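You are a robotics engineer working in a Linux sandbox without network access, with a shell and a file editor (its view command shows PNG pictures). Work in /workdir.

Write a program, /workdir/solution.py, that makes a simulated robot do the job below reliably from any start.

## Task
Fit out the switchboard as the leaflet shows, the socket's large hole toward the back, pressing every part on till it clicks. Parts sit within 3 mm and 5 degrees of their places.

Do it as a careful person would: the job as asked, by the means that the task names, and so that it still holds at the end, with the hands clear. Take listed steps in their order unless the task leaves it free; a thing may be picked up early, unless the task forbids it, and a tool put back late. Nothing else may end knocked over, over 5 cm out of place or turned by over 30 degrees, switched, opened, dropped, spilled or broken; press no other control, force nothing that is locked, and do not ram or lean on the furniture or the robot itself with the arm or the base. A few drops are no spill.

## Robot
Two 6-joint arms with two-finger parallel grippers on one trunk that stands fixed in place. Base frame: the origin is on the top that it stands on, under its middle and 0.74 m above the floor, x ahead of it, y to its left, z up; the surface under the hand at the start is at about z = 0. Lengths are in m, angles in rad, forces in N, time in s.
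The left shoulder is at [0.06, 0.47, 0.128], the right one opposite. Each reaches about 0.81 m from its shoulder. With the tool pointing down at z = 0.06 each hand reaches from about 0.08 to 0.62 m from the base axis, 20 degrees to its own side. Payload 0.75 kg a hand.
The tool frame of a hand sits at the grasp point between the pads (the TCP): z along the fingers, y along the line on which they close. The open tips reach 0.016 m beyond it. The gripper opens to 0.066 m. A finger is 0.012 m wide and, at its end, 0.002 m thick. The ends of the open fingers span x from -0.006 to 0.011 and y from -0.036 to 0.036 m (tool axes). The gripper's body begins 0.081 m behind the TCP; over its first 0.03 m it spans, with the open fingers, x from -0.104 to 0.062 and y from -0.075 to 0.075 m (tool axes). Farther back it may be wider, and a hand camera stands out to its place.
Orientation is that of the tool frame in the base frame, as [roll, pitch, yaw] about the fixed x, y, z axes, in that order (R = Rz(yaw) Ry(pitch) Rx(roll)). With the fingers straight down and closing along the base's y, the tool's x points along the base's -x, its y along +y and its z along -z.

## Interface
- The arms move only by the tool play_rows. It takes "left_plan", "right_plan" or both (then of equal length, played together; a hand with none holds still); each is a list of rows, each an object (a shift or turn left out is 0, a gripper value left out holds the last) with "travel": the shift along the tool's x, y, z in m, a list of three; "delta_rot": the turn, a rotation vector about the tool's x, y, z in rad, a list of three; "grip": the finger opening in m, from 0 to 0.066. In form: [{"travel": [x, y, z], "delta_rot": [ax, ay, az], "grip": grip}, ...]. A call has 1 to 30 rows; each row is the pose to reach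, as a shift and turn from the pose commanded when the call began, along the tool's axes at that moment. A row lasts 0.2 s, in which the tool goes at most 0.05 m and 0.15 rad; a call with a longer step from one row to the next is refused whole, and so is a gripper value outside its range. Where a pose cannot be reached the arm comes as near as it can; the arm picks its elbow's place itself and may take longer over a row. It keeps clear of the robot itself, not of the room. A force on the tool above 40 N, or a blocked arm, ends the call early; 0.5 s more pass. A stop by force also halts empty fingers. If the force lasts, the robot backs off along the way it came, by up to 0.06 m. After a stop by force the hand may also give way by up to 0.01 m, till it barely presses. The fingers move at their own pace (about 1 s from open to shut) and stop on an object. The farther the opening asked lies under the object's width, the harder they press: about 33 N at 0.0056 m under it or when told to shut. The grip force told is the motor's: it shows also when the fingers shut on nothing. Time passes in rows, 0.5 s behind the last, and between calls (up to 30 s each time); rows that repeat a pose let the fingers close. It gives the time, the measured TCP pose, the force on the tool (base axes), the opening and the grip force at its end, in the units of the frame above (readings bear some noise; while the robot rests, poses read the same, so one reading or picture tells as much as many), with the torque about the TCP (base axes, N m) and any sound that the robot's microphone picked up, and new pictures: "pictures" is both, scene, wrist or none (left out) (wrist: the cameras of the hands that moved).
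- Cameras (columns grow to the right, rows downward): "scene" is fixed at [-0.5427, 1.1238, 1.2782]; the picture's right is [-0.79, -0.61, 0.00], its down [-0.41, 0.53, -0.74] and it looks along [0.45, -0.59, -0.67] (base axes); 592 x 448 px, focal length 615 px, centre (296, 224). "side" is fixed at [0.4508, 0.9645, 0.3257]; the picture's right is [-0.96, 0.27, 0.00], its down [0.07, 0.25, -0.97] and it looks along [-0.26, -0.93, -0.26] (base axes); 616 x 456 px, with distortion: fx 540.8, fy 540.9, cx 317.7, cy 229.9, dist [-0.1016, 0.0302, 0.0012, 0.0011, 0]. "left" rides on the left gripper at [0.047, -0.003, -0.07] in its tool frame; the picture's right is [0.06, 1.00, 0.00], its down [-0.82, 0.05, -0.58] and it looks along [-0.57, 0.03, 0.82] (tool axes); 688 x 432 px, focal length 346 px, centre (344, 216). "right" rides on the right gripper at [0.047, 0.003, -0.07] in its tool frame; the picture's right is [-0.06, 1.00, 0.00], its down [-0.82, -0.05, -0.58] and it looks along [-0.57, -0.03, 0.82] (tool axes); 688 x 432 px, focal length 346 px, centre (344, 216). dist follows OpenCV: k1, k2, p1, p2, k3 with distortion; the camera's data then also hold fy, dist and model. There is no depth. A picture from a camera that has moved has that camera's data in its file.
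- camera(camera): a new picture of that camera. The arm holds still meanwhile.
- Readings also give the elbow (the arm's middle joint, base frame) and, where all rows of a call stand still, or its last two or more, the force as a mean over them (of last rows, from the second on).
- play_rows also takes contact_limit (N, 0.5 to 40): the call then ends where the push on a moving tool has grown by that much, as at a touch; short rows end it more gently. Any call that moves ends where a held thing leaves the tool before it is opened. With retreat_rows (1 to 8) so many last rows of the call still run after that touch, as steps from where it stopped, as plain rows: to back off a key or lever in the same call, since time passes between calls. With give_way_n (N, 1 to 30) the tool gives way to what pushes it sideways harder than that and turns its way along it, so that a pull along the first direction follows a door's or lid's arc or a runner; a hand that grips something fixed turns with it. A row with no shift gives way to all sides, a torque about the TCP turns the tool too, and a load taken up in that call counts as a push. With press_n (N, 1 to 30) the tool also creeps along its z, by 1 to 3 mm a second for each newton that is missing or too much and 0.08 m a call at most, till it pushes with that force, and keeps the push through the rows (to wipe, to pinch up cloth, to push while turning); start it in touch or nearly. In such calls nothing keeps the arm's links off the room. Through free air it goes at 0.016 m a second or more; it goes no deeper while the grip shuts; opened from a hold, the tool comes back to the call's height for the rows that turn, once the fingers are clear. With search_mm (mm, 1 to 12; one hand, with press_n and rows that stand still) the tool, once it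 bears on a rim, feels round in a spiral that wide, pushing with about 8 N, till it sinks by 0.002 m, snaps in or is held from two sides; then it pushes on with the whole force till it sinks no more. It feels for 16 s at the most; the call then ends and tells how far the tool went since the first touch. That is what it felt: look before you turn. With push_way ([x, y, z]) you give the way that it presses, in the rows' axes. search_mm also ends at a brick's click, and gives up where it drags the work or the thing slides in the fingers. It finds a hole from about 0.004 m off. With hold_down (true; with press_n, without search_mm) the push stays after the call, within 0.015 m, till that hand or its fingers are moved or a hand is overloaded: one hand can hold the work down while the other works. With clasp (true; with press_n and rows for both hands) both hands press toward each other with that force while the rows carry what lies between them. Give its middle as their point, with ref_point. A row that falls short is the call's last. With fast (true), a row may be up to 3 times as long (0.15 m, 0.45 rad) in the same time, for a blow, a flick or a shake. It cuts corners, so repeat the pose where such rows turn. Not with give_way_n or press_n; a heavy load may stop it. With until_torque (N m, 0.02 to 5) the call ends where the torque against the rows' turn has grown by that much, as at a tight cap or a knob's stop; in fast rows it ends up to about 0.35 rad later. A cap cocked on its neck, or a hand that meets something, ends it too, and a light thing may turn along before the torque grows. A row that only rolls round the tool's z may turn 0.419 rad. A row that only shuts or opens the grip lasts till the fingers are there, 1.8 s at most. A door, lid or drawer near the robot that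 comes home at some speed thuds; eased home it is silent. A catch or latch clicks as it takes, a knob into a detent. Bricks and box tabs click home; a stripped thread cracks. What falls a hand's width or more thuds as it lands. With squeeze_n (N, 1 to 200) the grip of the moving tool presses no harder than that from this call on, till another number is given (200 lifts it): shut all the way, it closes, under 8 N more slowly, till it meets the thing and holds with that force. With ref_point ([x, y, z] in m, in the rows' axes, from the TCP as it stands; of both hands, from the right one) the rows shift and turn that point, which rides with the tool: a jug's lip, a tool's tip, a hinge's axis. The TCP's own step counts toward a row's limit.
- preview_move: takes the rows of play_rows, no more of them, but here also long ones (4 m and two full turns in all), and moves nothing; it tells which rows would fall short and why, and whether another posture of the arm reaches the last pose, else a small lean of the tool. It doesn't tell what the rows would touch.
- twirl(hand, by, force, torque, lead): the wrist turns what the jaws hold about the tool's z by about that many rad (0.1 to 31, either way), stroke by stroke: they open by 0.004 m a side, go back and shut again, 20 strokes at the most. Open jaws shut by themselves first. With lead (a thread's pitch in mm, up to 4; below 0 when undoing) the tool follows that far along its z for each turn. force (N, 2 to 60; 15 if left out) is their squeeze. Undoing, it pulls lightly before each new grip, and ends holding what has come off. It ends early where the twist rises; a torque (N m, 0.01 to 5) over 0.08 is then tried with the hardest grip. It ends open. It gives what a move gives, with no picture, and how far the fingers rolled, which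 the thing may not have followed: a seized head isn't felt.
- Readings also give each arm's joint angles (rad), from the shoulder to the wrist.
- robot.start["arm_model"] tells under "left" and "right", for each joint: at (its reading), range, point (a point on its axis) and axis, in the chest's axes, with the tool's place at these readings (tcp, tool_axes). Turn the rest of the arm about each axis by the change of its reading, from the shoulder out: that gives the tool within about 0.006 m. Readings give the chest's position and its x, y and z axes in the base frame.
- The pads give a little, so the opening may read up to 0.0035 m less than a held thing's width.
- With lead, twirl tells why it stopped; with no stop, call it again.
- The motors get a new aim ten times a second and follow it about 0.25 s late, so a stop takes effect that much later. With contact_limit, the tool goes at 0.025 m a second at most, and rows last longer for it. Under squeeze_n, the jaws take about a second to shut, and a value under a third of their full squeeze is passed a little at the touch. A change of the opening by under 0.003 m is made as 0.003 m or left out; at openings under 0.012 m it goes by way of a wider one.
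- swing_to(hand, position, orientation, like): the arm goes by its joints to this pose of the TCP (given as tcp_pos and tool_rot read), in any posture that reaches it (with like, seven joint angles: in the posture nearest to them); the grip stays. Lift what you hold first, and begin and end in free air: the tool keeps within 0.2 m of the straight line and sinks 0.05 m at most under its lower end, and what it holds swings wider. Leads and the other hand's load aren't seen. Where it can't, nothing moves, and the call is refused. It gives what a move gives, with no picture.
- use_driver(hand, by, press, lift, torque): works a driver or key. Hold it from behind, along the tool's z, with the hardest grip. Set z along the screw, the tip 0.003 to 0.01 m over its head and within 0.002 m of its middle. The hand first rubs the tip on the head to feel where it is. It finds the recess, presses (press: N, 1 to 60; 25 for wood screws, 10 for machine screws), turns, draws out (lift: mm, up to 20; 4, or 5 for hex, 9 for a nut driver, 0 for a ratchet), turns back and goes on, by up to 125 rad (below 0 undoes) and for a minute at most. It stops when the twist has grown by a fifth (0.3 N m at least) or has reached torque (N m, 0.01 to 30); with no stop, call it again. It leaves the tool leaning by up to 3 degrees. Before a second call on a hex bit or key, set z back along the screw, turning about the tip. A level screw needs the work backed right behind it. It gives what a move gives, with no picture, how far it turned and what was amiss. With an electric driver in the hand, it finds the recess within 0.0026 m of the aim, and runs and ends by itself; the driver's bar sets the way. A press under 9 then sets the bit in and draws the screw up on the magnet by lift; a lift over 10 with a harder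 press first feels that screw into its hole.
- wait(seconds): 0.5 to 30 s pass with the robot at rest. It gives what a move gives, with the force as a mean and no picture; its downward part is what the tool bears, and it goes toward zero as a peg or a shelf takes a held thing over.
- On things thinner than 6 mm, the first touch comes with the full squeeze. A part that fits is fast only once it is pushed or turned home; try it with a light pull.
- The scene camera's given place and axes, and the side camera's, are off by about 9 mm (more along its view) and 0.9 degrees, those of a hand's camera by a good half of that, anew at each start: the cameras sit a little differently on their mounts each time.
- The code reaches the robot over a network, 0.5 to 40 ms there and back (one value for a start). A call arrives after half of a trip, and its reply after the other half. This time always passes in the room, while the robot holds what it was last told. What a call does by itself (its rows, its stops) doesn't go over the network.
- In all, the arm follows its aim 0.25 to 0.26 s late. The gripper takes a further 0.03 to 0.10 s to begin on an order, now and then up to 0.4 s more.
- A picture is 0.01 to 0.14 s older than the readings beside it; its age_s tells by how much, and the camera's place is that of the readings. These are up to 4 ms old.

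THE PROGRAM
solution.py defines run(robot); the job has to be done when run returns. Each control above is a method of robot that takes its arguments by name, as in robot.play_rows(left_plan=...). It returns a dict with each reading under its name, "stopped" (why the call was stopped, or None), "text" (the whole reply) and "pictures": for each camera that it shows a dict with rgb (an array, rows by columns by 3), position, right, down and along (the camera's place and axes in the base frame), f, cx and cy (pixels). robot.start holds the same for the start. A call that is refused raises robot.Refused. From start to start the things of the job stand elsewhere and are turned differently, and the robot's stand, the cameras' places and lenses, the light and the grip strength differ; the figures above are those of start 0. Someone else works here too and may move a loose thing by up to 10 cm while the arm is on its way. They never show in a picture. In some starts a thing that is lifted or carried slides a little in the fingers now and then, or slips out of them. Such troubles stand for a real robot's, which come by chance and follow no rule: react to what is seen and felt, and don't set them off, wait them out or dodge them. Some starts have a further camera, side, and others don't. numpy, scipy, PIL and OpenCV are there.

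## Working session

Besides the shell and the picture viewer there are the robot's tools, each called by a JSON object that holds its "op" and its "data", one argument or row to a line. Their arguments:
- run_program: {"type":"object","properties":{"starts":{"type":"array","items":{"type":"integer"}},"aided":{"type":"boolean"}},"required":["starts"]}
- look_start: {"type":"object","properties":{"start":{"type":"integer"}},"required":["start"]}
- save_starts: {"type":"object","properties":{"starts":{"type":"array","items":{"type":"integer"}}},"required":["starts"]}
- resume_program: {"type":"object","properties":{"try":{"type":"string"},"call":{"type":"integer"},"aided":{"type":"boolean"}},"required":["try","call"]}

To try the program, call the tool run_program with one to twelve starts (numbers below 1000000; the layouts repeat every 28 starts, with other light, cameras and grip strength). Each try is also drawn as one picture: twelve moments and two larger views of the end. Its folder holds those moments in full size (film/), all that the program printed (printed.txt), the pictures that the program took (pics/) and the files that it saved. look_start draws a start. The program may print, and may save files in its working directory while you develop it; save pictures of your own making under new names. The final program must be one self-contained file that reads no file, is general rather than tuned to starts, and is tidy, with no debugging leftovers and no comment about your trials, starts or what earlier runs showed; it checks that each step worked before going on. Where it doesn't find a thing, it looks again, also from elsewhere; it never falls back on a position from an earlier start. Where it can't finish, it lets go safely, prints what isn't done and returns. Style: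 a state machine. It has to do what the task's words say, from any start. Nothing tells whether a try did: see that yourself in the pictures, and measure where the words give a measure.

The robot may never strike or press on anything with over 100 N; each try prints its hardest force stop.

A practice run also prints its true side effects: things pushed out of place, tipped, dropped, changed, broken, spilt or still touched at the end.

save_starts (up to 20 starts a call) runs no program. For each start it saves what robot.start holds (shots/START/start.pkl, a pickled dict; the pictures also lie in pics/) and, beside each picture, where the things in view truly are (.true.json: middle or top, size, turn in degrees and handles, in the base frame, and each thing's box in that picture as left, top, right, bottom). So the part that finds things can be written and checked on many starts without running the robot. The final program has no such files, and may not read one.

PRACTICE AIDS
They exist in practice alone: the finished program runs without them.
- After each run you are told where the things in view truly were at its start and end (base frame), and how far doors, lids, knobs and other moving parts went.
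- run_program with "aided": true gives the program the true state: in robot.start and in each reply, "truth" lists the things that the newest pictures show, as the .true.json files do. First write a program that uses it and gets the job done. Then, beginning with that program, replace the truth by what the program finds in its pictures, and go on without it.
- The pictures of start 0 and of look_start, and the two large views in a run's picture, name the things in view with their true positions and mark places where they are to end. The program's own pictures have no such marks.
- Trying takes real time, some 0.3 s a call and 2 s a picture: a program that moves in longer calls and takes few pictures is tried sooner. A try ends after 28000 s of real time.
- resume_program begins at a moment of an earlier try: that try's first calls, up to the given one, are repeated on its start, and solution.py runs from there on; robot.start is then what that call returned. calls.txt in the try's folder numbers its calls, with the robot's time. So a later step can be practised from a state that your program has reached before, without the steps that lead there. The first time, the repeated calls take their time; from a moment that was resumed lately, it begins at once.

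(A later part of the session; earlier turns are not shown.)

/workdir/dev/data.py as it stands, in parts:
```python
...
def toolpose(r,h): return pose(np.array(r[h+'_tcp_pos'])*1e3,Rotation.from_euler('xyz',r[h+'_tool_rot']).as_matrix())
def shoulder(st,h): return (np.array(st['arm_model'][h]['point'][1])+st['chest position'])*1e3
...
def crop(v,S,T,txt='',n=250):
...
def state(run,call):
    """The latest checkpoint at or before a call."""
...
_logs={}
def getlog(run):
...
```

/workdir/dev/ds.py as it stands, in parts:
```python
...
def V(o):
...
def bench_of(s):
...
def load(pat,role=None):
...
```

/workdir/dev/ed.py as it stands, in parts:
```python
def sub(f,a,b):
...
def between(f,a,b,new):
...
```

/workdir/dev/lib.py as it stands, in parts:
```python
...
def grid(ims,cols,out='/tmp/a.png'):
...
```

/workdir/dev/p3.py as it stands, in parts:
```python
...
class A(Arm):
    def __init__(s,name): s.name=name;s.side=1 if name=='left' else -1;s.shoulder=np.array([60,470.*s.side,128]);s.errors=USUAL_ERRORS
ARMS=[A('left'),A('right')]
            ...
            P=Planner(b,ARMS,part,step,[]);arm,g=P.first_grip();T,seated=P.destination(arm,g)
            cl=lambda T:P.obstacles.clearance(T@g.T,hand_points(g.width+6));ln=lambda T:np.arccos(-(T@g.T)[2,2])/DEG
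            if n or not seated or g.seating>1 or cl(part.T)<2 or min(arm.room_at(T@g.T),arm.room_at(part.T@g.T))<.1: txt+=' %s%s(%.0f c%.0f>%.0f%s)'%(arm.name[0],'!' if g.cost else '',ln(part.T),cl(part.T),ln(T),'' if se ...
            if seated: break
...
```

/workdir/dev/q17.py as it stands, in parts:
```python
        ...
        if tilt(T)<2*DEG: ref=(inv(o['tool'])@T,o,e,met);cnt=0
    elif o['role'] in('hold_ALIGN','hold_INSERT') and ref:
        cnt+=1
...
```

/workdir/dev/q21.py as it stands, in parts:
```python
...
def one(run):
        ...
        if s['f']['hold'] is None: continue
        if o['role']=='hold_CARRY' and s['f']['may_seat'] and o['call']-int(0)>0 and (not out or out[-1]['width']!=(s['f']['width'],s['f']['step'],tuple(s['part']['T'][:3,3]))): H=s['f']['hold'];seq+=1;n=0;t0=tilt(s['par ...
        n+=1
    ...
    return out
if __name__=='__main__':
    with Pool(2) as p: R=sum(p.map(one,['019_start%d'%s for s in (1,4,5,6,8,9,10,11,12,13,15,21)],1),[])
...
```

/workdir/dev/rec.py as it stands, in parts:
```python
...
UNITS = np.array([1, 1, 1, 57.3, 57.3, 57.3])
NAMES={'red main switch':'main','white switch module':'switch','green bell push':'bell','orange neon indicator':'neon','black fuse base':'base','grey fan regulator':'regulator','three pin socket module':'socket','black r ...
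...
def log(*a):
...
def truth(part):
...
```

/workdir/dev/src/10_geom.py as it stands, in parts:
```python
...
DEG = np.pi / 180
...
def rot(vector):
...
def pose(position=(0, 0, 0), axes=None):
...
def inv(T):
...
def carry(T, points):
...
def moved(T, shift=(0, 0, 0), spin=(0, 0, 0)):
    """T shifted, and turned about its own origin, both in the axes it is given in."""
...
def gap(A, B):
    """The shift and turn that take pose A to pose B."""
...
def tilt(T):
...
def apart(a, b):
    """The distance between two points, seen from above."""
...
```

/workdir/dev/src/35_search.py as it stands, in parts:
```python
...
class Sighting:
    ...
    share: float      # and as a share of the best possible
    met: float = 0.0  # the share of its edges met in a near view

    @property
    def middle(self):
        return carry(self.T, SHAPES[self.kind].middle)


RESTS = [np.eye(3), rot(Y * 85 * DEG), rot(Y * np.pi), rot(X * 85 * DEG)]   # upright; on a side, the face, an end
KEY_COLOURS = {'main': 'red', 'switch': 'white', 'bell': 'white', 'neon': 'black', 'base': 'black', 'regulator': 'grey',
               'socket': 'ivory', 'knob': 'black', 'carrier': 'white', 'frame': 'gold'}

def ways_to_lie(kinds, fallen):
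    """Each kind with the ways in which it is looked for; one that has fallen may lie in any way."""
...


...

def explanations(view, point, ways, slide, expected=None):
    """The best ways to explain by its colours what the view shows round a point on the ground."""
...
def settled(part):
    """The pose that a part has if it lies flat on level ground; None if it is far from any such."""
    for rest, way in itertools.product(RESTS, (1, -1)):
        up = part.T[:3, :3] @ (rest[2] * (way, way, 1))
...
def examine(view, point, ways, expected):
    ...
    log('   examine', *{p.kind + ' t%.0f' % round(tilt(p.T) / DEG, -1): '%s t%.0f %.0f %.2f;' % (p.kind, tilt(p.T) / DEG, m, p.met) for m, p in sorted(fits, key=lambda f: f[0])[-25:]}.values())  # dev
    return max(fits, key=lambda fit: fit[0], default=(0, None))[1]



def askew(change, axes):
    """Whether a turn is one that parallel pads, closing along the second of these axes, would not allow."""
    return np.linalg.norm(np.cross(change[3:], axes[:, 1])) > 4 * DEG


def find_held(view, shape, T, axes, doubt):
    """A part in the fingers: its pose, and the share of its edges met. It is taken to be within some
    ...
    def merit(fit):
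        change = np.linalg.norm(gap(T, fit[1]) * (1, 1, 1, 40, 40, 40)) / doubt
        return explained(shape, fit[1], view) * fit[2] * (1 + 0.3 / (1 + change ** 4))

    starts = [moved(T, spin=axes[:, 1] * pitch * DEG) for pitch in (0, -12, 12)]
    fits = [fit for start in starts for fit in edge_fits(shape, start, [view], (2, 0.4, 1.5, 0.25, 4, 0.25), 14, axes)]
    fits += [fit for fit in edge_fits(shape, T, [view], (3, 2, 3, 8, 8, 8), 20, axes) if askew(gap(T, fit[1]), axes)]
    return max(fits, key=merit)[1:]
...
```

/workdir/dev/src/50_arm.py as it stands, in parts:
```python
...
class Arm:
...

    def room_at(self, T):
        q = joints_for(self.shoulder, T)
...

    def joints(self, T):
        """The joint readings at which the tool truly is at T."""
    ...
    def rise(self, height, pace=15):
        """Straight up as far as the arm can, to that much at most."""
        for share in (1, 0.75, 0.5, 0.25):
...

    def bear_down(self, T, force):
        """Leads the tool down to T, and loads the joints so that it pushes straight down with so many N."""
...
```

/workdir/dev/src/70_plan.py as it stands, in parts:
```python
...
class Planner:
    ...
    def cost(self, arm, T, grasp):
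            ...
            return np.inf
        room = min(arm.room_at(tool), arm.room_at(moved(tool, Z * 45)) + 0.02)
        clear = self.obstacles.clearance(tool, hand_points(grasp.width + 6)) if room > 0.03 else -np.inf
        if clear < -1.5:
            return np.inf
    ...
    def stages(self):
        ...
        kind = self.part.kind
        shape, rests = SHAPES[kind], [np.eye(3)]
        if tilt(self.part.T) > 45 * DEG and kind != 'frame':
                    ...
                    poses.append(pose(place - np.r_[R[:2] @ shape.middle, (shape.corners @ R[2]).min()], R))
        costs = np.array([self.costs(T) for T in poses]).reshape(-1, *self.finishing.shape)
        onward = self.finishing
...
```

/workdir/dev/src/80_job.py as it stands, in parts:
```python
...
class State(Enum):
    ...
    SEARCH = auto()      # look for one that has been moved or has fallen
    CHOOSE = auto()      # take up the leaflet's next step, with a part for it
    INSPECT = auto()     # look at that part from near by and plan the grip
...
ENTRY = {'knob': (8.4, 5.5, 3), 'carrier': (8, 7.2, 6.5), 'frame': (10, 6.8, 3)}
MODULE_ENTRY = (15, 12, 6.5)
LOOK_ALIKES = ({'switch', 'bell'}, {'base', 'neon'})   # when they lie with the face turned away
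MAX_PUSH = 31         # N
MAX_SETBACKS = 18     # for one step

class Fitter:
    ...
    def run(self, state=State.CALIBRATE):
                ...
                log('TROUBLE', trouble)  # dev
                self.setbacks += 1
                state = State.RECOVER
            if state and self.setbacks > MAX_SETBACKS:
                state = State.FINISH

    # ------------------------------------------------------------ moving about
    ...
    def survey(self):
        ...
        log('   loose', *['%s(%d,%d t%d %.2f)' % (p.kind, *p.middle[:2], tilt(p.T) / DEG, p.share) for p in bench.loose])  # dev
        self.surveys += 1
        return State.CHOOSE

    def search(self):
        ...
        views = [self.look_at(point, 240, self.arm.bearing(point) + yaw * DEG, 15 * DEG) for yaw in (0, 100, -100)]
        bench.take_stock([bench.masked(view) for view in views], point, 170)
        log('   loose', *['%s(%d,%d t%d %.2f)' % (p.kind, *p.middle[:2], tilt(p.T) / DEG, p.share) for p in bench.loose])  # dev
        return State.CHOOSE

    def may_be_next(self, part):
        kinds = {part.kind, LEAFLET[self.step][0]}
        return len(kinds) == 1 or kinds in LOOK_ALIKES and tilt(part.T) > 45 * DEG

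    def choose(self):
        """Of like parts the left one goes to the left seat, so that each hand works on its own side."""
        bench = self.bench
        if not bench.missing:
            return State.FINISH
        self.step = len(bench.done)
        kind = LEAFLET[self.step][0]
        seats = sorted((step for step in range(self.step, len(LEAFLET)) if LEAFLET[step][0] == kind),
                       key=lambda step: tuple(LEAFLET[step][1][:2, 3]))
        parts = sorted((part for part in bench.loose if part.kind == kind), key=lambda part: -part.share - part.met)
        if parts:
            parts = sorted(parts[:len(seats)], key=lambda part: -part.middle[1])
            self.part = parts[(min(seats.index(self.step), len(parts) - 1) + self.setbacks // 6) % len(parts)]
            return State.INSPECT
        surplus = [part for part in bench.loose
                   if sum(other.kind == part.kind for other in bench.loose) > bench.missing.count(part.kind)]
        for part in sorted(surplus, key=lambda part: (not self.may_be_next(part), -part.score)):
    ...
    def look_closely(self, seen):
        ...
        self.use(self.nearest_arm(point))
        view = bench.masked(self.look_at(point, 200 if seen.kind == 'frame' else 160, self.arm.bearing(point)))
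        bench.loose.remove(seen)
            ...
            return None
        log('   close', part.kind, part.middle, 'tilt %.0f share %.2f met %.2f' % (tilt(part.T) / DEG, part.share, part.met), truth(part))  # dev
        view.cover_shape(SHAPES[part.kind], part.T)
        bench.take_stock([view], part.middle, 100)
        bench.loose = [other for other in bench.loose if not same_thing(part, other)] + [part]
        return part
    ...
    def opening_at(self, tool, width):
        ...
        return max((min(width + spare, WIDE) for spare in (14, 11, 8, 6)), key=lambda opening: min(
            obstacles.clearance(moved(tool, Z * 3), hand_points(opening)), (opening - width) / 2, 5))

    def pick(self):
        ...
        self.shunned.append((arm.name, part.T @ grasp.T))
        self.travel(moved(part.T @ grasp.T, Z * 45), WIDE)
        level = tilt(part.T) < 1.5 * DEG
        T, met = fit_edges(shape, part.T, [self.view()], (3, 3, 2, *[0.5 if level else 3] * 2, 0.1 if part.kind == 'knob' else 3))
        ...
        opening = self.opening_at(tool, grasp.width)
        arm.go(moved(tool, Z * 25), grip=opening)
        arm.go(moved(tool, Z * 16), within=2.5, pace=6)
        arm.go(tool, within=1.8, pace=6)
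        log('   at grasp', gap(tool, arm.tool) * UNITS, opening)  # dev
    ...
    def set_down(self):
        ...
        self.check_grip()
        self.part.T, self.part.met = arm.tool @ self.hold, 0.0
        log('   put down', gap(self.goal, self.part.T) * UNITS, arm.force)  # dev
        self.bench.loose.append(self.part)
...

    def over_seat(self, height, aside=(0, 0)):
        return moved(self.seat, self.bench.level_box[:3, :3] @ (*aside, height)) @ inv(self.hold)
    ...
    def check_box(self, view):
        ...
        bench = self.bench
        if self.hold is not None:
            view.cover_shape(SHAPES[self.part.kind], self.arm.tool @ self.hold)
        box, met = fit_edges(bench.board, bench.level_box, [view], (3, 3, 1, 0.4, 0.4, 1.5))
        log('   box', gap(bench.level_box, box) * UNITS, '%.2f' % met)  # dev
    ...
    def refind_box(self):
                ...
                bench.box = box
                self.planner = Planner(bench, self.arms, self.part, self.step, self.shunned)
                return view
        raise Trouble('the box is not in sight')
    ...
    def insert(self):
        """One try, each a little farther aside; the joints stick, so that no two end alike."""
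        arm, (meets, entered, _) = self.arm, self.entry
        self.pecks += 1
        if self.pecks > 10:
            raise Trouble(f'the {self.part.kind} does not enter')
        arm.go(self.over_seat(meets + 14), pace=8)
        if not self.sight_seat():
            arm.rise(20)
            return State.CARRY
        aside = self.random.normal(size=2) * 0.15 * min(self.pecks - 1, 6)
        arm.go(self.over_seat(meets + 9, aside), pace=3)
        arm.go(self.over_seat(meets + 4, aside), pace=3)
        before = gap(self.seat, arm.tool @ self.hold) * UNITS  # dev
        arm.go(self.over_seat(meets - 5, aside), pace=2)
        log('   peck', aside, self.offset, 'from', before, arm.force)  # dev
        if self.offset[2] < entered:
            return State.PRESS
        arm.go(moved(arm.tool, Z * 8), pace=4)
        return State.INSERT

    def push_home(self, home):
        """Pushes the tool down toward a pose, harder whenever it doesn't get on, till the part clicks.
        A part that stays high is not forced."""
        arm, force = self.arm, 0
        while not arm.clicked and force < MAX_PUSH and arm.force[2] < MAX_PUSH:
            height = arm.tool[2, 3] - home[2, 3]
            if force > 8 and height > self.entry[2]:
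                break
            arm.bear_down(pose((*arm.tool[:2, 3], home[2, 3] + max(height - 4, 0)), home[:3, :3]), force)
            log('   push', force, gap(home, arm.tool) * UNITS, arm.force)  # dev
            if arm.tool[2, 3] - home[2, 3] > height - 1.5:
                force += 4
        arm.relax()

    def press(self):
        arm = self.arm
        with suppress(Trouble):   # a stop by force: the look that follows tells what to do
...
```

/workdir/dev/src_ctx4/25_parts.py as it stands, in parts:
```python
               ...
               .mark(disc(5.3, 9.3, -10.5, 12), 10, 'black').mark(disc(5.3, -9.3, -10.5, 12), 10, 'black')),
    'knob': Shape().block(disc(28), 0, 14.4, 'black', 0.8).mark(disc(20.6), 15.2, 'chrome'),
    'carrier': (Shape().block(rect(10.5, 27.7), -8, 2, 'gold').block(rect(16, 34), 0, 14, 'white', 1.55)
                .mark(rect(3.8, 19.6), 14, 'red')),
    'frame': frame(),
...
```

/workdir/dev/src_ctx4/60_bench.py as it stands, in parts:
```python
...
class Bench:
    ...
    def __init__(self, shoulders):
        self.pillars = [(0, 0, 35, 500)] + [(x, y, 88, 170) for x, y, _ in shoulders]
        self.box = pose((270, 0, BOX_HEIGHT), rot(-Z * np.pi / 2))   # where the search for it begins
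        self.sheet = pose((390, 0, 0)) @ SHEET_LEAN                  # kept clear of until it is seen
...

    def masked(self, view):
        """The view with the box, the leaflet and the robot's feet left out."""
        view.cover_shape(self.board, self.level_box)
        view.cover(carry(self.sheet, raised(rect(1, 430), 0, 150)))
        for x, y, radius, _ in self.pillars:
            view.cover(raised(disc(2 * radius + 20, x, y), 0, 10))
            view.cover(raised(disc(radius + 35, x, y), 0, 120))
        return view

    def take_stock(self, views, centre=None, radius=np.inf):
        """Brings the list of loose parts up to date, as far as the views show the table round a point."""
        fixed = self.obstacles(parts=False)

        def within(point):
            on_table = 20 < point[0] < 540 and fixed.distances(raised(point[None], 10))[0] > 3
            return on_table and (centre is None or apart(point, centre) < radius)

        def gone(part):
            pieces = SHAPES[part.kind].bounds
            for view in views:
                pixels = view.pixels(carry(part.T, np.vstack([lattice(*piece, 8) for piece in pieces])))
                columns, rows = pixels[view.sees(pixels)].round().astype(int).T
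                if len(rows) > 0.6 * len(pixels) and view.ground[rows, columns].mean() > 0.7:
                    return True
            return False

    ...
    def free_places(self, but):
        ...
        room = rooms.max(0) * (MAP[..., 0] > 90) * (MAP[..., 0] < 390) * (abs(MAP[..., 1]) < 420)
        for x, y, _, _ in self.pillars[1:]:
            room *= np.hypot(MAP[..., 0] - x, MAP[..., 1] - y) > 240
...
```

```bash
cd /workdir/dev; cat > q23.py <<'E'
from ds import *
def samples(kind,roles=('hold_CARRY','hold_ALIGN')):
    out=[]
    for o in load('019','hold'):
        s=o['s']
        if s['part']['kind']!=kind or s['f']['hold'] is None: continue
        if o['role']=='hold_CARRY':
            key=(o['run'],s['f']['width'],tuple(s['part']['T'][:3,3]))
            if not out or out[-1][3]!=key: H=s['f']['hold'];lev=tilt(s['part']['T'])<1*DEG;n=0
        n+=1
        if n<=2 and lev and o['role'] in roles: out.append((o,H,o['tool']@H,key))
    return out
if __name__=='__main__':
    ims=[]
    for kind in sys.argv[1:]:
        S=SHAPES[kind]
        for o,H,T,_ in samples(kind)[::3][:4 if len(sys.argv)>2 else 6]:
            v=V(o);b=bench_of(o['s']);v.screens=[(b.board,b.box)]
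            F=max(edge_fits(S,T,[v],(1,0.4,0.7,0.25,0.12,0.25),8,o['tool'][:3,:3]),key=lambda f:f[0])
            ims.append(crop(v,S,F[1],'%s %d %.2f'%(o['run'][9:],o['call'],F[2]),470))
    grid(ims[:6] if len(sys.argv)==2 else ims[:3]+ims[4:7],3)
E
python3 q23.py carrier neon
```

```text
(no output)
```

View /tmp/a.png

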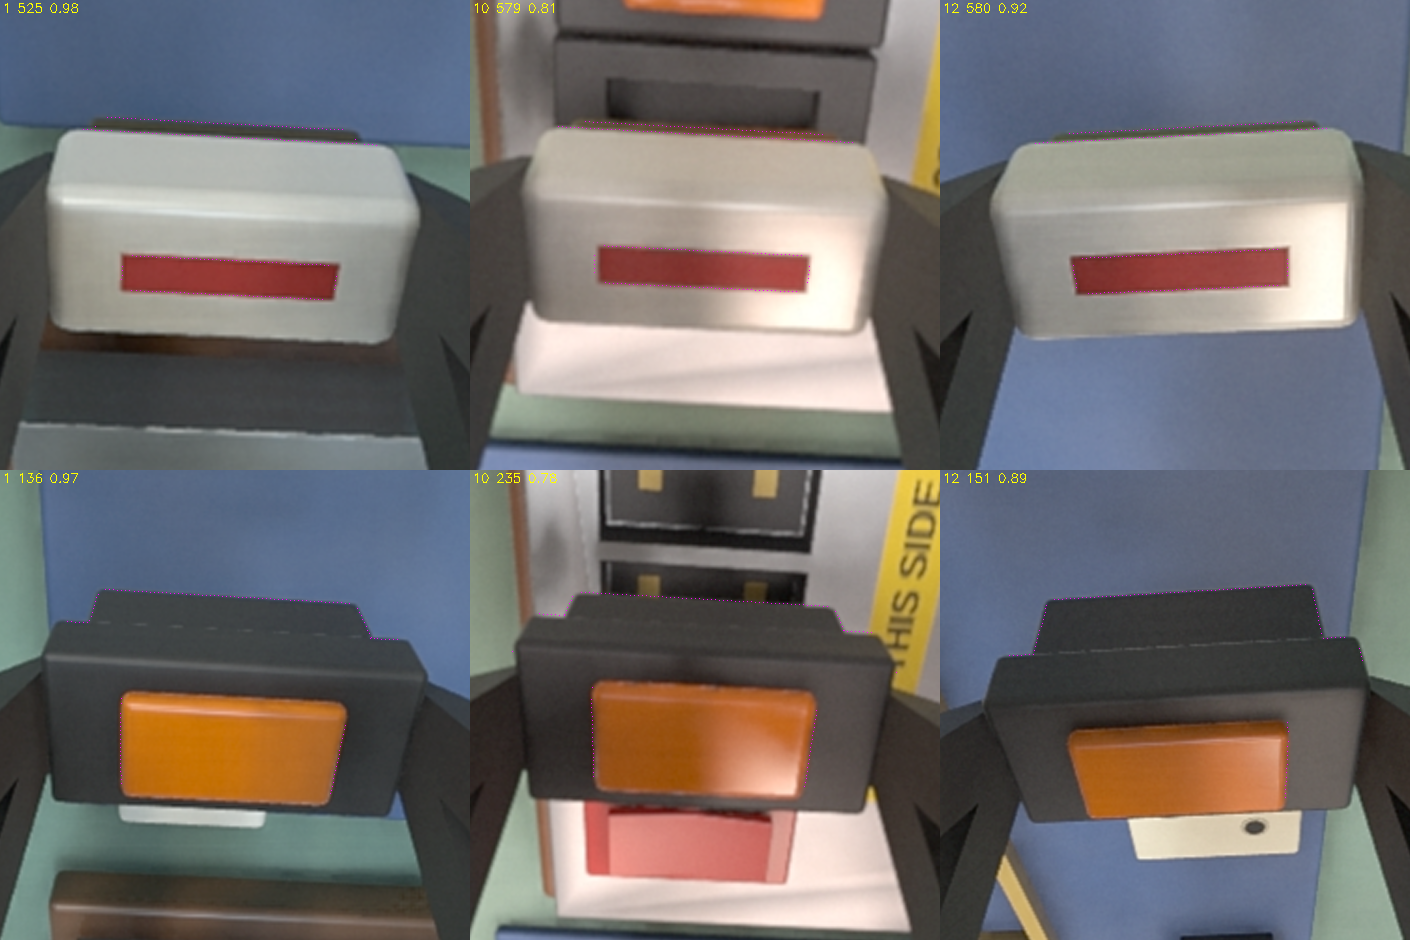

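```bash
cd /workdir/dev; cat > q24.py <<'E'
from q23 import *
kind=sys.argv[1]
MK={'carrier':(lambda p:Shape().block(rect(p[0],p[1]),-8,2,'gold').block(rect(16,34),0,14,'white',p[2]).mark(rect(p[3],p[4]),p[5],'red'),[10.5,27.7,1.55,3.8,19.6,14]),
 'neon':(lambda p:module('black').block(rect(p[0],p[1]),8,p[2],'orange',p[3]),[14,26.4,13,1]),
 'knob':(lambda p:Shape().block(disc(28),0,p[0],'black',p[1]).mark(disc(p[2]),p[3],'chrome'),[14.4,.8,20.6,15.2])}
mk,p0=MK[kind];p0=np.array(p0,float)
D=[]
for o,H,T,_ in samples(kind):
    v=V(o);b=bench_of(o['s']);v.screens=[(b.board,b.box)];ax=o['tool'][:3,:3]
    F=max(edge_fits(SHAPES[kind],T,[v],(1,0.4,0.7,0.25,0.12,0.25),8,ax),key=lambda f:f[0])
    if F[2]>.7 and np.linalg.norm(gap(T,F[1])[:3])<2: D.append((v,T,F[1],ax,(1,0.4,0.5,0.25,0.12,0.25)))
for o in load('019','second'):
    if o['s']['part']['kind']==kind and tilt(o['s']['part']['T'])<1*DEG:
        v=V(o);T=o['s2']['part']['T'];D.append((v,T,T,np.eye(3),(2,2,1,.2,.2,2)))
print(len(D))
def resid(S,v,T):
    motion,slope,like=edge_evidence(S,T,[v],6);steps=np.arange(-5,5.1,.5)
    peaks=(slope[:,2:-2]>=slope[:,3:-1])&(slope[:,2:-2]>slope[:,1:-3]);score=peaks*(slope/(slope+12)*(.12+like))[:,2:-2]*np.exp(-.5*(steps/1.2)**2)
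    rows,best=np.arange(len(score)),score.argmax(1);b,pk,a=(slope[rows,best+k] for k in (0,2,4))
    off=steps[best]+np.clip((b-a)/(2*(b-2*pk+a)-1e-6),-.5,.5);w=(score.max(1)>.003)*pk**2/(pk**2+64)
    return (w*np.log1p((off/.6)**2)).sum()/w.sum()
def cost(p,show=False):
    S=mk(p);c=[];ds=[]
    for v,T,F,ax,lee in D:
        sc=np.kron(np.eye(2),ax)/(np.array(lee)*(1,1,1,DEG,DEG,DEG));st=sc@sc.T
        _,G,met=settle_on_edges(S,F,[v],st,T);c.append(resid(S,v,G))
        if show and lee[0]==1:
            sc=np.kron(np.eye(2),ax)/(np.array((2,.4,1.5,.25,4,.25))*(1,1,1,DEG,DEG,DEG));B=max(edge_fits(S,T,[v],(2,.4,1.5,.25,4,.25),10,ax),key=lambda f:f[2]*explained(S,f[1],v))
            ds.append(np.r_[gap(T,G)[:3]@ax,met,gap(T,B[1])[3:]@ax[:,1]/DEG,B[2]])
    if show: print(p.round(2),np.mean(c).round(3),'A shift,met; B pitch,met: mean',np.mean(ds,0).round(2),'sd',np.std(ds,0).round(2))
    return np.mean(c)
best=cost(p0,True);p=p0.copy()
for step in (.4,.2,.2,.1):
    for i in range(len(p)):
        for sg in (1,-1):
            ok=False
            for _ in range(4):
                q=p.copy();q[i]+=sg*step;c=cost(q)
                if c<best-1e-3: best,p,ok=c,q,True
                else: break
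            if ok: break
cost(p,True)
E
(python3 q24.py carrier > /tmp/o1 2>&1 &  python3 q24.py neon > /tmp/o2 2>&1; python3 q24.py knob > /tmp/o3 2>&1; wait); cat /tmp/o1 /tmp/o2 /tmp/o3
```

```text
30
[10.5  27.7   1.55  3.8  19.6  14.  ] 0.304 A shift,met; B pitch,met: mean [ 0.16 -0.05 -0.27  0.87 -2.38  0.96] sd [0.54 0.11 0.27 0.1  1.38 0.02]
[10.4  27.9   1.55  4.2  20.   13.6 ] 0.175 A shift,met; B pitch,met: mean [ 0.04 -0.03  0.01  0.89  0.19  0.93] sd [0.6  0.07 0.06 0.11 1.11 0.06]
34
[14.  26.4 13.   1. ] 0.179 A shift,met; B pitch,met: mean [-0.53  0.03 -0.53  0.92  0.3   0.93] sd [0.44 0.05 0.39 0.08 0.46 0.04]
[13.6 26.4 13.   1.1] 0.176 A shift,met; B pitch,met: mean [-0.51  0.03 -0.59  0.92  0.28  0.93] sd [0.44 0.05 0.38 0.08 0.46 0.04]
23
[14.4  0.8 20.6 15.2] 0.235 A shift,met; B pitch,met: mean [-0.62 -0.   -0.12  0.94  0.7   0.97] sd [0.28 0.03 0.39 0.05 0.41 0.01]
[14.9  0.5 20.5 15.7] 0.152 A shift,met; B pitch,met: mean [-0.68 -0.    0.31  0.97  0.1   0.97] sd [0.33 0.03 0.46 0.02 0.44 0.01]
```

```bash
cd /workdir/dev; python3 - <<'E'
s=open('q24.py').read()
s=s.replace("""Shape().block(rect(p[0],p[1]),-8,2,'gold').block(rect(16,34),0,14,'white',p[2]).mark(rect(p[3],p[4]),p[5],'red'),[10.5,27.7,1.55,3.8,19.6,14])""","""Shape().block(rect(p[0],p[1]),-p[6],2,'gold').block(rect(16,34),0,14,'white',p[2]).mark(rect(p[3],p[4]),max(p[5],13.9),'red'),[10.5,27.9,1.55,4,20,14.2,8])""")
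s=s.replace("[14.4,.8,20.6,15.2]","[14.7,.6,20.5,15.4]").replace("mark(disc(p[2]),p[3],'chrome')","mark(disc(p[2]),min(p[3],15.45),'chrome')")
open('q24.py','w').write(s)
E
(python3 q24.py carrier > /tmp/o1 2>&1 & python3 q24.py knob > /tmp/o3 2>&1; wait); cat /tmp/o1 /tmp/o3
```

```text
30
[10.5  27.9   1.55  4.   20.   14.2   8.  ] 0.194 A shift,met; B pitch,met: mean [-0.05 -0.04  0.22  0.94 -1.6   0.95] sd [0.57 0.1  0.41 0.05 1.53 0.03]
[10.2  28.1   1.65  4.   19.9  14.2   8.  ] 0.184 A shift,met; B pitch,met: mean [ 0.08 -0.02  0.04  0.94 -1.22  0.95] sd [0.57 0.04 0.41 0.07 1.62 0.04]
23
[14.7  0.6 20.5 15.4] 0.155 A shift,met; B pitch,met: mean [-0.61 -0.    0.    0.97  0.3   0.97] sd [0.31 0.03 0.44 0.02 0.37 0.01]
[14.6  0.5 20.5 15.8] 0.149 A shift,met; B pitch,met: mean [-0.62 -0.    0.03  0.97  0.19  0.97] sd [0.31 0.02 0.44 0.01 0.4  0.01]
```

```bash
cd /workdir/dev; cat > q25.py <<'E'
from data import *
import re
np.set_printoptions(precision=2,suppress=True,linewidth=200)
R={}
for d in sorted(glob.glob('/workdir/runs/%s*'%sys.argv[1])):
    run=os.path.basename(d);L=getlog(run);lines=open(d+'/notes.txt').read().split('\n');kind=None
    for i,l in enumerate(lines):
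        m=re.match(r'\[(\d+)\] == (\w+) (\d+) (\w+) (\w+)',l)
        if m: st,kind,hand=m[2],m[4],m[5]
        m=re.match(r'\[(\d+)\]\s+peck \[(.*?)\] \[(.*?)\] from \[(.*?)\]',l)
        if m:
            c=int(m[1]);off=np.array(m[3].split(),float);bef=np.array(m[4].split(),float);s=state(run,c-1);B=s['bench']['box'][:3,:3]
            ax=toolpose(L[c][2],hand)[:3,:3];w=B@off;sg=np.sign(ax[:,0]@B[:,0])
            ok='PRESS' in lines[i+1]
            R.setdefault(kind,[]).append((ok,off[0]*sg,off[1]*np.sign(ax[:,1]@B[:,1]),off[0],off[1],off[2],hand=='left',run[9:]))
    from data import _logs;_logs.clear()
for k,v in R.items():
    a=np.array([x[:7] for x in v],float);ok=a[:,0]>0
    print('%-9s'%k,'%d/%d'%(ok.sum(),len(a)),'entered tool xy, box xy, h',a[ok,1:6].mean(0),'sd',a[ok,1:6].std(0))
a=np.array([x[:7] for v in R.values() for x in v],float);ok=a[:,0]>0
for h in (0,1): print('left' if h else 'right',a[ok&(a[:,6]==h),1:5].mean(0),a[ok&(a[:,6]==h),1:5].std(0),'failed',a[~ok&(a[:,6]==h),1:5].mean(0))
S={}
for k,v in R.items():
    for x in v:
        if x[0] and k not in('frame','knob','carrier'): S.setdefault((x[7],'l' if x[6] else 'r'),[]).append(x[1:3])
print({k:np.mean(v,0).round(1).tolist() for k,v in S.items()})
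E
python3 q25.py 019
```

```text
main      13/19 entered tool xy, box xy, h [-0.28 -0.16  0.02  0.12 10.31] sd [0.24 0.26 0.37 0.28 0.81]
base      15/26 entered tool xy, box xy, h [ 0.06  0.03 -0.15  0.19 10.6 ] sd [0.23 0.24 0.18 0.15 0.93]
neon      12/26 entered tool xy, box xy, h [-0.28 -0.28 -0.11  0.3  10.18] sd [0.2  0.31 0.33 0.29 0.42]
switch    66/94 entered tool xy, box xy, h [-0.18  0.09  0.    0.08  9.91] sd [0.26 0.28 0.32 0.28 0.75]
regulator 12/16 entered tool xy, box xy, h [ 0.07  0.07 -0.08  0.03  8.79] sd [0.29 0.23 0.28 0.24 0.91]
socket    11/28 entered tool xy, box xy, h [ 0.14 -0.28 -0.08 -0.32  8.89] sd [0.26 0.3  0.29 0.27 0.95]
bell      10/23 entered tool xy, box xy, h [ 0.12  0.03  0.12 -0.03 10.32] sd [0.6  0.29 0.6  0.29 0.53]
knob      10/13 entered tool xy, box xy, h [-0.21  0.16  0.05  0.1   2.26] sd [0.22 0.24 0.3  0.27 1.01]
carrier   7/35 entered tool xy, box xy, h [ 0.39 -0.21  0.44  0.44  6.76] sd [0.39 0.45 0.32 0.23 0.27]
frame     9/17 entered tool xy, box xy, h [-0.68  0.03  0.41  0.08  4.23] sd [0.55 0.37 0.77 0.36 1.16]
right [-0.09  0.09 -0.05  0.11] [0.36 0.28 0.37 0.27] failed [-0.41 -0.03 -0.94  0.63]
left [-0.17 -0.16  0.13  0.05] [0.41 0.33 0.42 0.36] failed [ 0.15 -0.28  0.6   0.43]
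{('1', 'l'): [-0.1, 0.0], ('10', 'l'): [-0.1, -0.0], ('11', 'l'): [-0.3, -0.3], ('12', 'l'): [-0.3, -0.4], ('13', 'l'): [0.0, -0.3], ('15', 'l'): [-0.6, -0.2], ('21', 'l'): [-0.1, -0.1], ('4', 'l'): [-0.2, -0.3], ('5', 'l'): [-0.3, -0.2], ('6', 'l'): [0.1, 0.1], ('8', 'l'): [-0.1, -0.1], ('9', 'l'): [-0.3, -0.3], ('1', 'r'): [0.3, -0.0], ('10', 'r'): [0.1, 0.0], ('11', 'r'): [-0.1, 0.3], ('12', 'r'): [-0.2, -0.1], ('13', 'r'): [0.0, -0.1], ('15', 'r'): [0.0, 0.1], ('21', 'r'): [-0.0, 0.3], ('4', 'r'): [-0.1, 0.0], ('5', 'r'): [-0.1, 0.2], ('6', 'r'): [-0.1, 0.1], ('8', 'r'): [-0.0, 0.2], ('9', 'r'): [-0.3, 0.1]}
```

```bash
cd /workdir/dev; cat > q26.py <<'E'
from data import *
from data import _logs
for d in sorted(glob.glob('/workdir/runs/019*')+glob.glob('/workdir/runs/018*')):
    run=os.path.basename(d);L=getlog(run);last={};out=[]
    for c in sorted(L):
        r=L[c][2]
        for t in r.get('truth') or []:
            if t['name'] in('white switch module','gold cover frame'): continue
            p=np.array(t['centre'])*1e3;n=t['name']
            if n in last and np.linalg.norm(p-last[n][1])>12:
                s=state(run,c);k=s['part'] and s['part']['kind']
                if NAMES.get(n)!=k or s['state'] in('INSPECT','PICK','CALIBRATE','SURVEY') and last[n][2]==s['state']: out.append('%s %d-%d %s %s'%(n.split()[-1],last[n][0],c,s['state'],(p-last[n][1]).round()))
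            last[n]=(c,p,state(run,c)['state'] if c else 'CALIBRATE')
    print(run,out[:6]);_logs.clear()
E
python3 q26.py
```

```text
018_start1 []
018_start10 []
018_start15 []
018_start21 []
018_start4 ['box 153-154 RECOVER [-1.  7. 25.]', 'box 156-157 SET_DOWN [-174.   84.  -23.]']
018_start8 ['box 458-459 RECOVER [ 1.  2. 29.]', 'switch 458-459 RECOVER [-1.  2. 33.]', 'base 458-459 RECOVER [-1.  1. 32.]', 'indicator 458-459 RECOVER [-1.  2. 32.]', 'box 461-462 SET_DOWN [-25.  18. -26.]', 'switch 461-462 SET_DOWN [-16.  12. -29.]']
019_start1 []
019_start10 ['indicator 211-212 INSPECT [ 27. -12.   0.]']
019_start11 ['switch 68-69 PICK [ 39. -84.   0.]']
019_start12 []
019_start13 []
019_start15 []
019_start21 []
019_start4 []
019_start5 []
019_start6 []
019_start8 []
019_start9 []
```

```bash
cd /workdir/dev; rm -rf src_ctx5; cp -r src src_ctx5; cat ed.py; cat > e3.py <<'E'
from ed import *
P,S,V,A,B,L='25_parts.py','35_search.py','30_view.py','50_arm.py','60_bench.py','70_plan.py'
sub(P,"""Shape().block(disc(28), 0, 14.4, 'black', 0.8).mark(disc(20.6), 15.2, 'chrome')""","""Shape().block(disc(28), 0, 14.7, 'black', 0.55).mark(disc(20.5), 15.4, 'chrome')""")
sub(P,"""rect(10.5, 27.7), -8, 2, 'gold').block(rect(16, 34), 0, 14, 'white', 1.55)
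                .mark(rect(3.8, 19.6), 14, 'red')""","""rect(10.4, 28), -8, 2, 'gold').block(rect(16, 34), 0, 14, 'white', 1.6)
                .mark(rect(4, 20), 14.2, 'red')""")
# rests
between(S,"RESTS = [","KEY_COLOURS","")
between(S,"def ways_to_lie","def explanations",'''@cache
def rests(kind):
    """A part's axes when it stands upright, and when it lies on a side, on its face, on an end."""
    side, end = np.radians((90, 90) if kind in ('knob', 'carrier', 'frame') else (84, 77))
    return [np.eye(3), rot(Y * side), rot(Y * np.pi), rot(X * end)][:1 if kind == 'frame' else 4]


def ways_to_lie(kinds, fallen):
    """Each kind with the ways in which it is looked for; one that has fallen may lie in any way."""
    return [(kind, rest) for kind in sorted(set(kinds)) for rest in rests(kind)[:4 if kind in fallen else 2]]


def laid(kind, rest, yaw, point):
    """A part's pose with its middle over a point on the ground."""
    shape, R = SHAPES[kind], rot(Z * yaw * DEG) @ rest
    return pose(point - np.r_[R[:2] @ shape.middle, (shape.corners @ R[2]).min()], R)


def resting_poses(kind, rest, point):
    """The same at all headings that look different."""
    last = 360 if abs(rest[2, 2]) < 0.9 or kind == 'socket' else 1 if kind == 'knob' else 180
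    return [laid(kind, rest, yaw, point) for yaw in range(0, last, 6 if kind == 'frame' else 18)]


''')
sub(S,"itertools.product(RESTS, (1, -1))","itertools.product(rests(part.kind), (1, -1))")
sub(S,"""    met: float = 0.0  # the share of its edges met in a near view
""","""    met: float = 0.0  # the share of its edges met in a near view
    failures: int = 0   # tries to pick it up
""")
sub(S,"""    return max(fits, key=lambda fit: fit[0], default=(0, None))[1]


""",'''    return max(fits, key=lambda fit: fit[0], default=(0, None))[1]


def find_strays(view, kind, points):
    """The likeliest poses, each with its merit, for a part that has fallen near one of these points."""
    ways = ways_to_lie([kind], [kind])
    rough = distinct([part for point in points for part in explanations(view, point, ways, 30)])
    return [fit for part in rough[:4] for fit in refine(view, part)]

''')
between(S,"    starts = [moved(T, spin=axes[:, 1]","    fits += [fit for fit in edge_fits(shape, T, [view], (3, 2, 3",'''    starts = [(moved(T, spin=axes[:, 1] * pitch * DEG), free) for pitch, free in ((0, 0.12), (0, 4), (-12, 4), (12, 4))]
    fits = [fit for start, free in starts for fit in edge_fits(shape, start, [view], (2, 0.4, 1.5, 0.25, free, 0.25), 14, axes)]
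''')
between(S,"        change = np.linalg.norm(gap(T, fit[1])","\n    starts = [(moved",'''        change = gap(T, fit[1])
        stayed = 1 / (1 + (np.linalg.norm(change[:3]) / doubt) ** 4)
        return explained(shape, fit[1], view) * fit[2] * (1 + stayed * (0.15 + 0.2 / (1 + np.linalg.norm(change[3:] / DEG) ** 2)))
''')
# planner
between(L,"        shape, rests = SHAPES[kind]","        costs = np.array([self.costs(T)",'''        lying = tilt(self.part.T) > 45 * DEG
        needed = np.linalg.norm(SHAPES[kind].size[:2]) / 2 * (0.7 if kind == 'frame' else 1) + 8
        poses = [laid(kind, rest, yaw, place) for place, room in self.bench.free_places(self.part) if room > needed
                 for rest in rests(kind)[:1 + lying] for yaw in range(0, 30 if kind == 'knob' and rest[2, 2] > 0.9 else 360, 30)]
''')
sub(L,"""        room = min(arm.room_at(tool), arm.room_at(moved(tool, Z * 45)) + 0.02)
        clear = self.obstacles.clearance(tool, hand_points(grasp.width + 6)) if room > 0.03 else -np.inf
""","""        opening = grasp.width + 6
        room = min(arm.room_at(tool, opening), arm.room_at(arm.above(tool, 45), opening) + 0.02)
        clear = self.obstacles.clearance(tool, hand_points(opening)) if room > 0.03 else -np.inf
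""")
# arm
between(A,"    def room_at(self, T):","    def joints(self, T):",'''    def room_at(self, T, opening=None):
        """The same for a tool pose; the hand also has to stay off the arm's foot."""
        q = joints_for(self.shoulder, T)
        if q is None:
            return -1
        q, foot = q - self.errors[:6], 1
        if apart(T[:, 3], self.shoulder) < 250:
            hand = carry(self.as_read(q), hand_points(round(opening or self.opening))[:, :3])
            x, y, z = (hand - (*self.shoulder[:2], 60)).T
            foot = (np.hypot(np.maximum(np.hypot(x, y) - 68, 0), z).min() - 46) / 150
        return min(self.room(q), foot)

    def above(self, T, height):
        """A pose straight over T; beside the arm's foot, back along the fingers instead."""
        return moved(T, height * (-T[:3, 2] if apart(T[:, 3], self.shoulder) < 185 else Z))

''')
between(A,'''        """Straight up as far as the arm can''',"    def bear_down",'''        """Up as far as the arm can, by that much at most."""
        for share in (1, 0.75, 0.5, 0.25):
            if self.room_at(self.above(self.tool, height * share)) > -0.02:
                return self.go(self.above(self.tool, height * share), pace=pace)

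''')
# bench
sub(B,"""        self.pillars = [(0, 0, 35, 500)] + [(x, y, 88, 170) for x, y, _ in shoulders]
""","""        self.shoulders = shoulders
        self.pillars = [(0, 0, 35, 500)] + [(x, y, *size) for x, y, _ in shoulders for size in ((106, 85), (70, 170))]
""")
between(B,"    def masked(self, view):","    def take_stock",'''    def masked(self, view):
        """The view with the box, the leaflet and the robot's feet left out."""
        view.cover_shape(self.board, self.level_box)
        view.cover(carry(self.sheet, raised(rect(1, 430), 0, 150)))
        for x, y, foot, column in [(0, 0, 90, 70)] + [(x, y, 196, 123) for x, y, _ in self.shoulders]:
            view.cover(raised(disc(foot, x, y), 0, 10))
            view.cover(raised(disc(column, x, y), 0, 120))
        return view

    def on_box(self, point):
        x, y, z = carry(inv(self.level_box), point)
        return abs(x) < 110 and abs(y) < 88 and z > -15

    def box_as_ground(self, view):
        """The view with the box counted as ground wherever it looks as it should."""
        painted = view.paint(self.board, self.level_box, 0, view.blind.shape[::-1])
        view.ground = np.where(painted, np.take_along_axis(view.likeness, painted[None], 0)[0], view.ground)
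        return view

    def is_mounted(self, part):
        """Whether this is one of the parts that are in their seats already."""
        seats = [self.level_box @ LEAFLET[step][1] for step in self.done]
        return tilt(part.T) < 20 * DEG and any(apart(T[:, 3], part.middle) < 12 and part.T[2, 3] < T[2, 3] + 9 for T in seats)

''')
sub(B,"""            on_table = 20 < point[0] < 540 and fixed.distances(raised(point[None], 10))[0] > 3
            return on_table and (centre is None or apart(point, centre) < radius)
""","""            x, y, _ = carry(inv(self.sheet @ inv(SHEET_LEAN)), point)
            on_table = 20 < point[0] < 540 and abs(point[1]) < 560 and (x < 0 or abs(y) > 235)
            near = centre is None or apart(point, centre) < radius
            return on_table and near and fixed.distances(raised(point[None], 10))[0] > 3
""")
sub(B,"for x, y, _, _ in self.pillars[1:]:","for x, y, _ in self.shoulders:")
# job
sub(J,"""    CHOOSE = auto() ""","""    SEARCH_BOX = auto()  # and on the box, if it may have fallen there
    CHOOSE = auto() """)
sub(J,"MAX_SETBACKS = 18 ","MAX_SETBACKS = 24 ")
sub(J,"""                self.setbacks += 1
                state = State.RECOVER
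""","""                self.setbacks += 1
                if self.part and state in (State.INSPECT, State.PICK):
                    self.part.failures += 1
                state = State.RECOVER
""")
sub(J,"""        self.surveys += 1
        return State.CHOOSE
""","""        self.surveys += 1
        return State.SEARCH_BOX if bench.lacks(LEAFLET[self.step][0]) else State.CHOOSE
""")
sub(B,"""    @property
    def ways(self):""","""    def lacks(self, kind):
        return sum(part.kind == kind for part in self.loose) < self.missing.count(kind)

    @property
    def ways(self):""")
between(J,"        bench.take_stock([bench.masked(view) for view in views], point, 170)","    def may_be_next",'''        bench.take_stock([bench.masked(view) for view in views], point, 170)
        log('   loose', *['%s(%d,%d t%d %.2f)' % (p.kind, *p.middle[:2], tilt(p.T) / DEG, p.share) for p in bench.loose])  # dev
        kind = LEAFLET[self.step][0]
        return State.SEARCH_BOX if kind in bench.fallen and bench.lacks(kind) else State.CHOOSE

    def search_box(self):
        bench, kind, fits = self.bench, LEAFLET[self.step][0], []
        for yaw in (0, 60, -60):
            middle = bench.level_box[:3, 3]
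            view = self.look_at(middle, 200, self.arm.bearing(middle) + yaw * DEG)
            if not self.check_box(view):
                view = self.refind_box()
            points = carry(bench.level_box, lattice((-70, -45, 0), (70, 45, 0), 50))
            fits += [(merit, part) for merit, part in find_strays(bench.box_as_ground(view), kind, points)
                     if part.met > 0.6 and bench.on_box(part.middle) and not bench.is_mounted(part)]
            log('   strays', *['(%d,%d,%d t%d %.2f %.2f %d)' % (*p.middle, tilt(p.T) / DEG, p.share, p.met, m) for m, p in sorted(fits, key=lambda f: -f[0])[:4]], fits and truth(max(fits, key=lambda f: f[0])[1]))  # dev
        if fits:
            bench.loose.append(max(fits, key=lambda fit: fit[0])[1])
        return State.CHOOSE

''')
between(J,"        parts = sorted((part for part in bench.loose if part.kind == kind)","        surplus = [",'''        parts = [part for part in bench.loose if part.kind == kind and part.failures < 4]
        if parts:
            best = sorted(parts, key=lambda part: -part.share - part.met)[:len(seats)]
            own = sorted(best, key=lambda part: -part.middle[1])[min(seats.index(self.step), len(best) - 1)]
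            self.part = min(parts, key=lambda part: (part.failures // 2, not bench.on_box(part.middle), part is not own))
            return State.INSPECT
''')
sub(J,"""        surplus = [part for part in bench.loose
                   if sum(""","""        surplus = [part for part in bench.loose if part.failures < 4
                   and sum(""")
between(J,"        view = bench.masked(self.look_at(point, 200 if","        log('   close'",'''        view = self.look_at(point, 200 if seen.kind == 'frame' else 160, self.arm.bearing(point))
        bench.loose.remove(seen)
        if bench.on_box(point):
            floor = raised(point[None], BOX_HEIGHT)[0]
            part = examine(bench.box_as_ground(view), floor, ways_to_lie([seen.kind], [seen.kind]), seen.kind)
        else:
            ways = [way for way in bench.ways if (way[0] == 'frame') == (seen.kind == 'frame')]
            part = examine(bench.masked(view), raised(point[None], 3)[0], ways, seen.kind)
        if part is None or part.met < 0.65 - 0.01 * self.setbacks or bench.is_mounted(part):
            log('   nothing', part and (part.kind, part.met))  # dev
            return None
        part.failures = seen.failures
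''')
sub(J,"""        bench.take_stock([view], part.middle, 100)
""","""        bench.take_stock([bench.masked(view)], part.middle, 100)
""")
sub(J,"""            obstacles.clearance(moved(tool, Z * 3), hand_points(opening)), (opening - width) / 2, 5))""","""            obstacles.clearance(moved(tool, Z * 3), hand_points(opening)), (opening - width) / 2, 5,
            *(60 * self.arm.room_at(self.arm.above(tool, height), opening) for height in (0, 25))))""")
sub(J,"""        self.travel(moved(part.T @ grasp.T, Z * 45), WIDE)
""","""        tool = part.T @ grasp.T
        cramped = min(arm.room_at(arm.above(tool, height), WIDE) for height in (25, 45)) < 0.08
        if cramped:
            arm.grip(grasp.width + 6)
        self.travel(arm.above(tool, 45), None if cramped else WIDE)
""")
sub(J,"""        arm.go(moved(tool, Z * 25), grip=opening)
        arm.go(moved(tool, Z * 16), within=2.5, pace=6)
""","""        arm.go(arm.above(tool, 25), grip=opening)
        arm.go(arm.above(tool, 16), within=2.5, pace=6)
""")
sub(J,"""        self.part.T, self.part.met = arm.tool @ self.hold, 0.0
""","""        self.part.T, self.part.met, self.part.failures = arm.tool @ self.hold, 0.0, 0
""")
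between(J,"    def over_seat(self","    @property\n    def offset",'''    def over_seat(self, height, aside=(0, 0), lean=0.0):
        """The tool's pose with the part that high over its seat; a lean tips it to the right about its foot."""
        axes = self.bench.level_box[:3, :3]
        shift = axes @ (aside[0] + self.entry[0] * lean, aside[1], height)
        return moved(self.seat, shift, axes[:, 1] * lean) @ inv(self.hold)

''')
between(J,"        arm, (meets, entered, _) = self.arm, self.entry","    def push_home",'''        arm, (meets, entered, _) = self.arm, self.entry
        lean = 2 * DEG * (self.step in BESIDE_ANOTHER)
        self.pecks += 1
        if self.pecks > 9:
            raise Trouble(f'the {self.part.kind} does not enter')
        arm.go(self.over_seat(meets + 14, lean=lean), pace=8)
        if not self.sight_seat():
            arm.rise(20)
            return State.CARRY
        aside = self.random.normal(size=2) * 0.15 * min(self.pecks - 1, 5)
        arm.go(self.over_seat(meets + 9, aside, lean), pace=3)
        arm.go(self.over_seat(meets + 4, aside, lean), pace=3)
        before = gap(self.seat, arm.tool @ self.hold) * UNITS  # dev
        arm.go(self.over_seat(meets - 5, aside, lean), pace=2)
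        log('   peck', aside, self.offset, 'from', before, arm.force)  # dev
        if self.offset[2] < entered and (not lean or self.edge_past(lean)):
            return State.PRESS
        arm.go(moved(arm.tool, Z * 8), pace=4)
        return State.INSERT

    def edge_past(self, lean):
        """The faceplates lie so close that one has to lean away from its neighbour to get down beside it."""
        arm = self.arm
        for more in range(3):
            way = (0.4 + 0.6 * more, 0), lean * (1 + 0.6 * more)
            if more:
                arm.go(self.over_seat(12, *way), pace=3)
            arm.go(self.over_seat(4, *way), pace=2)
            log('   edge', more, self.offset, arm.force)  # dev
            if self.offset[2] < 7:
                arm.go(self.over_seat(3), pace=2)
                return True
        return False

''')
sub(J,"MODULE_ENTRY = (15, 12, 6.5)\n","MODULE_ENTRY = (15, 12, 6.5)\nBESIDE_ANOTHER = (1, 2, 3, 4, 6, 7, 8, 9)   # the steps whose module has a neighbour on its left\n")
sub(J,"""                self.planner = Planner(bench, self.arms, self.part, self.step, self.shunned)
                return view""","""                if self.hold is not None:
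                    self.planner = Planner(bench, self.arms, self.part, self.step, self.shunned)
                return view""")
E
python3 e3.py && python3 build.py dev && python3 lint.py
```

```text
def sub(f,a,b):
    f='/workdir/dev/src/'+f;s=open(f).read();assert s.count(a)==1,(f,a,s.count(a));open(f,'w').write(s.replace(a,b,1))
def between(f,a,b,new):
    f='/workdir/dev/src/'+f;s=open(f).read();i=s.index(a);j=s.index(b,i) if b else len(s);open(f,'w').write(s[:i]+new+s[j:])
J='80_job.py'
```

```bash
cd /workdir/dev; cat > e4.py <<'E'
from ed import *
between(J,"        bench.take_stock([bench.masked(view) for view in views], point, 170)","    def search_box",'''        known, kind = bench.loose, LEAFLET[self.step][0]
        bench.take_stock([bench.masked(view) for view in views], point, 170)
        log('   loose', *['%s(%d,%d t%d %.2f)' % (p.kind, *p.middle[:2], tilt(p.T) / DEG, p.share) for p in bench.loose])  # dev
        found = any(part.kind == kind and not any(same_thing(part, other) for other in known) for part in bench.loose)
        return State.SEARCH_BOX if kind in bench.fallen and not found else State.CHOOSE

''')
E
python3 e4.py; sed -i 's/s.errors=USUAL_ERRORS/s.errors=USUAL_ERRORS;s.opening=66/' p3.py; sed -i "s/ or min(arm.room_at(T@g.T),arm.room_at(part.T@g.T))<.1: txt+=' %s%s(%.0f c%.0f>/ or rm<.1: txt+=' r%.2f'%rm+'%s%s(%.0f c%.0f>/; s/            cl=lambda T/            rm=min(arm.room_at(T@g.T,g.width+6),arm.room_at(part.T@g.T,g.width+6),arm.room_at(arm.above(part.T@g.T,45),g.width+6))\n            cl=lambda T/" p3.py; (python3 p3.py $(seq 0 13) > /tmp/o1 2>&1 & python3 p3.py $(seq 14 27) > /tmp/o2 2>&1; wait); cat /tmp/o1 /tmp/o2 | tr '|' '\n' | grep -E "FAIL|regu|knob|Error|^[0-9]+ [0-9]+s" | sed -E 's/^([0-9]+ [0-9]+s).*/\n\1/' | tr '\n'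 ' ' | fold -w 4000; grep -c FAIL /tmp/o1 /tmp/o2
```

```text
 0 44s  10knob r0.14r(22 c9>22)   1 62s  4regu r0.16r(15 c8>15)   2 29s  3 19s  10knob r0.15r(15 c9>15)  4 36s  10knob r0.06r(22 c6>22)   5 37s  6 27s  10knob r0.15r(22 c9>22)  7 69s  10knob r0.13r(23 c9>22)  8 52s  4regu r0.06r(15 c9>15)   9 21s  10knob r0.06r(15 c8>15)  10 35s  4regu r0.11r(15 c15>15)   11 27s  4regu r0.10r(22 c15>22)   12 22s  4regu r0.06r(38 c7>38 @105,-165 t0) r0.56r(0 c22>0)   13 19s  10knob r0.15r(15 c9>15)  14 28s  10knob r0.15r(22 c9>22)  15 37s  4regu r0.06r(23 c8>22)   16 53s  10knob r0.11r(22 c7>22)  17 28s  10knob r0.13r(22 c9>22)  18 37s  19 43s  20 2s  21 76s  4regu r0.08r!(38 c9>38 @165,-205 t0) r0.42r(0 c19>0)   22 26s  23 62s  10knob r0.16r(22 c9>22)  24 19s  10knob r0.10r(22 c6>22)  25 35s  26 45s  27 19s  10knob r0.12r(22 c8>22) /tmp/o1:0
/tmp/o2:0
```

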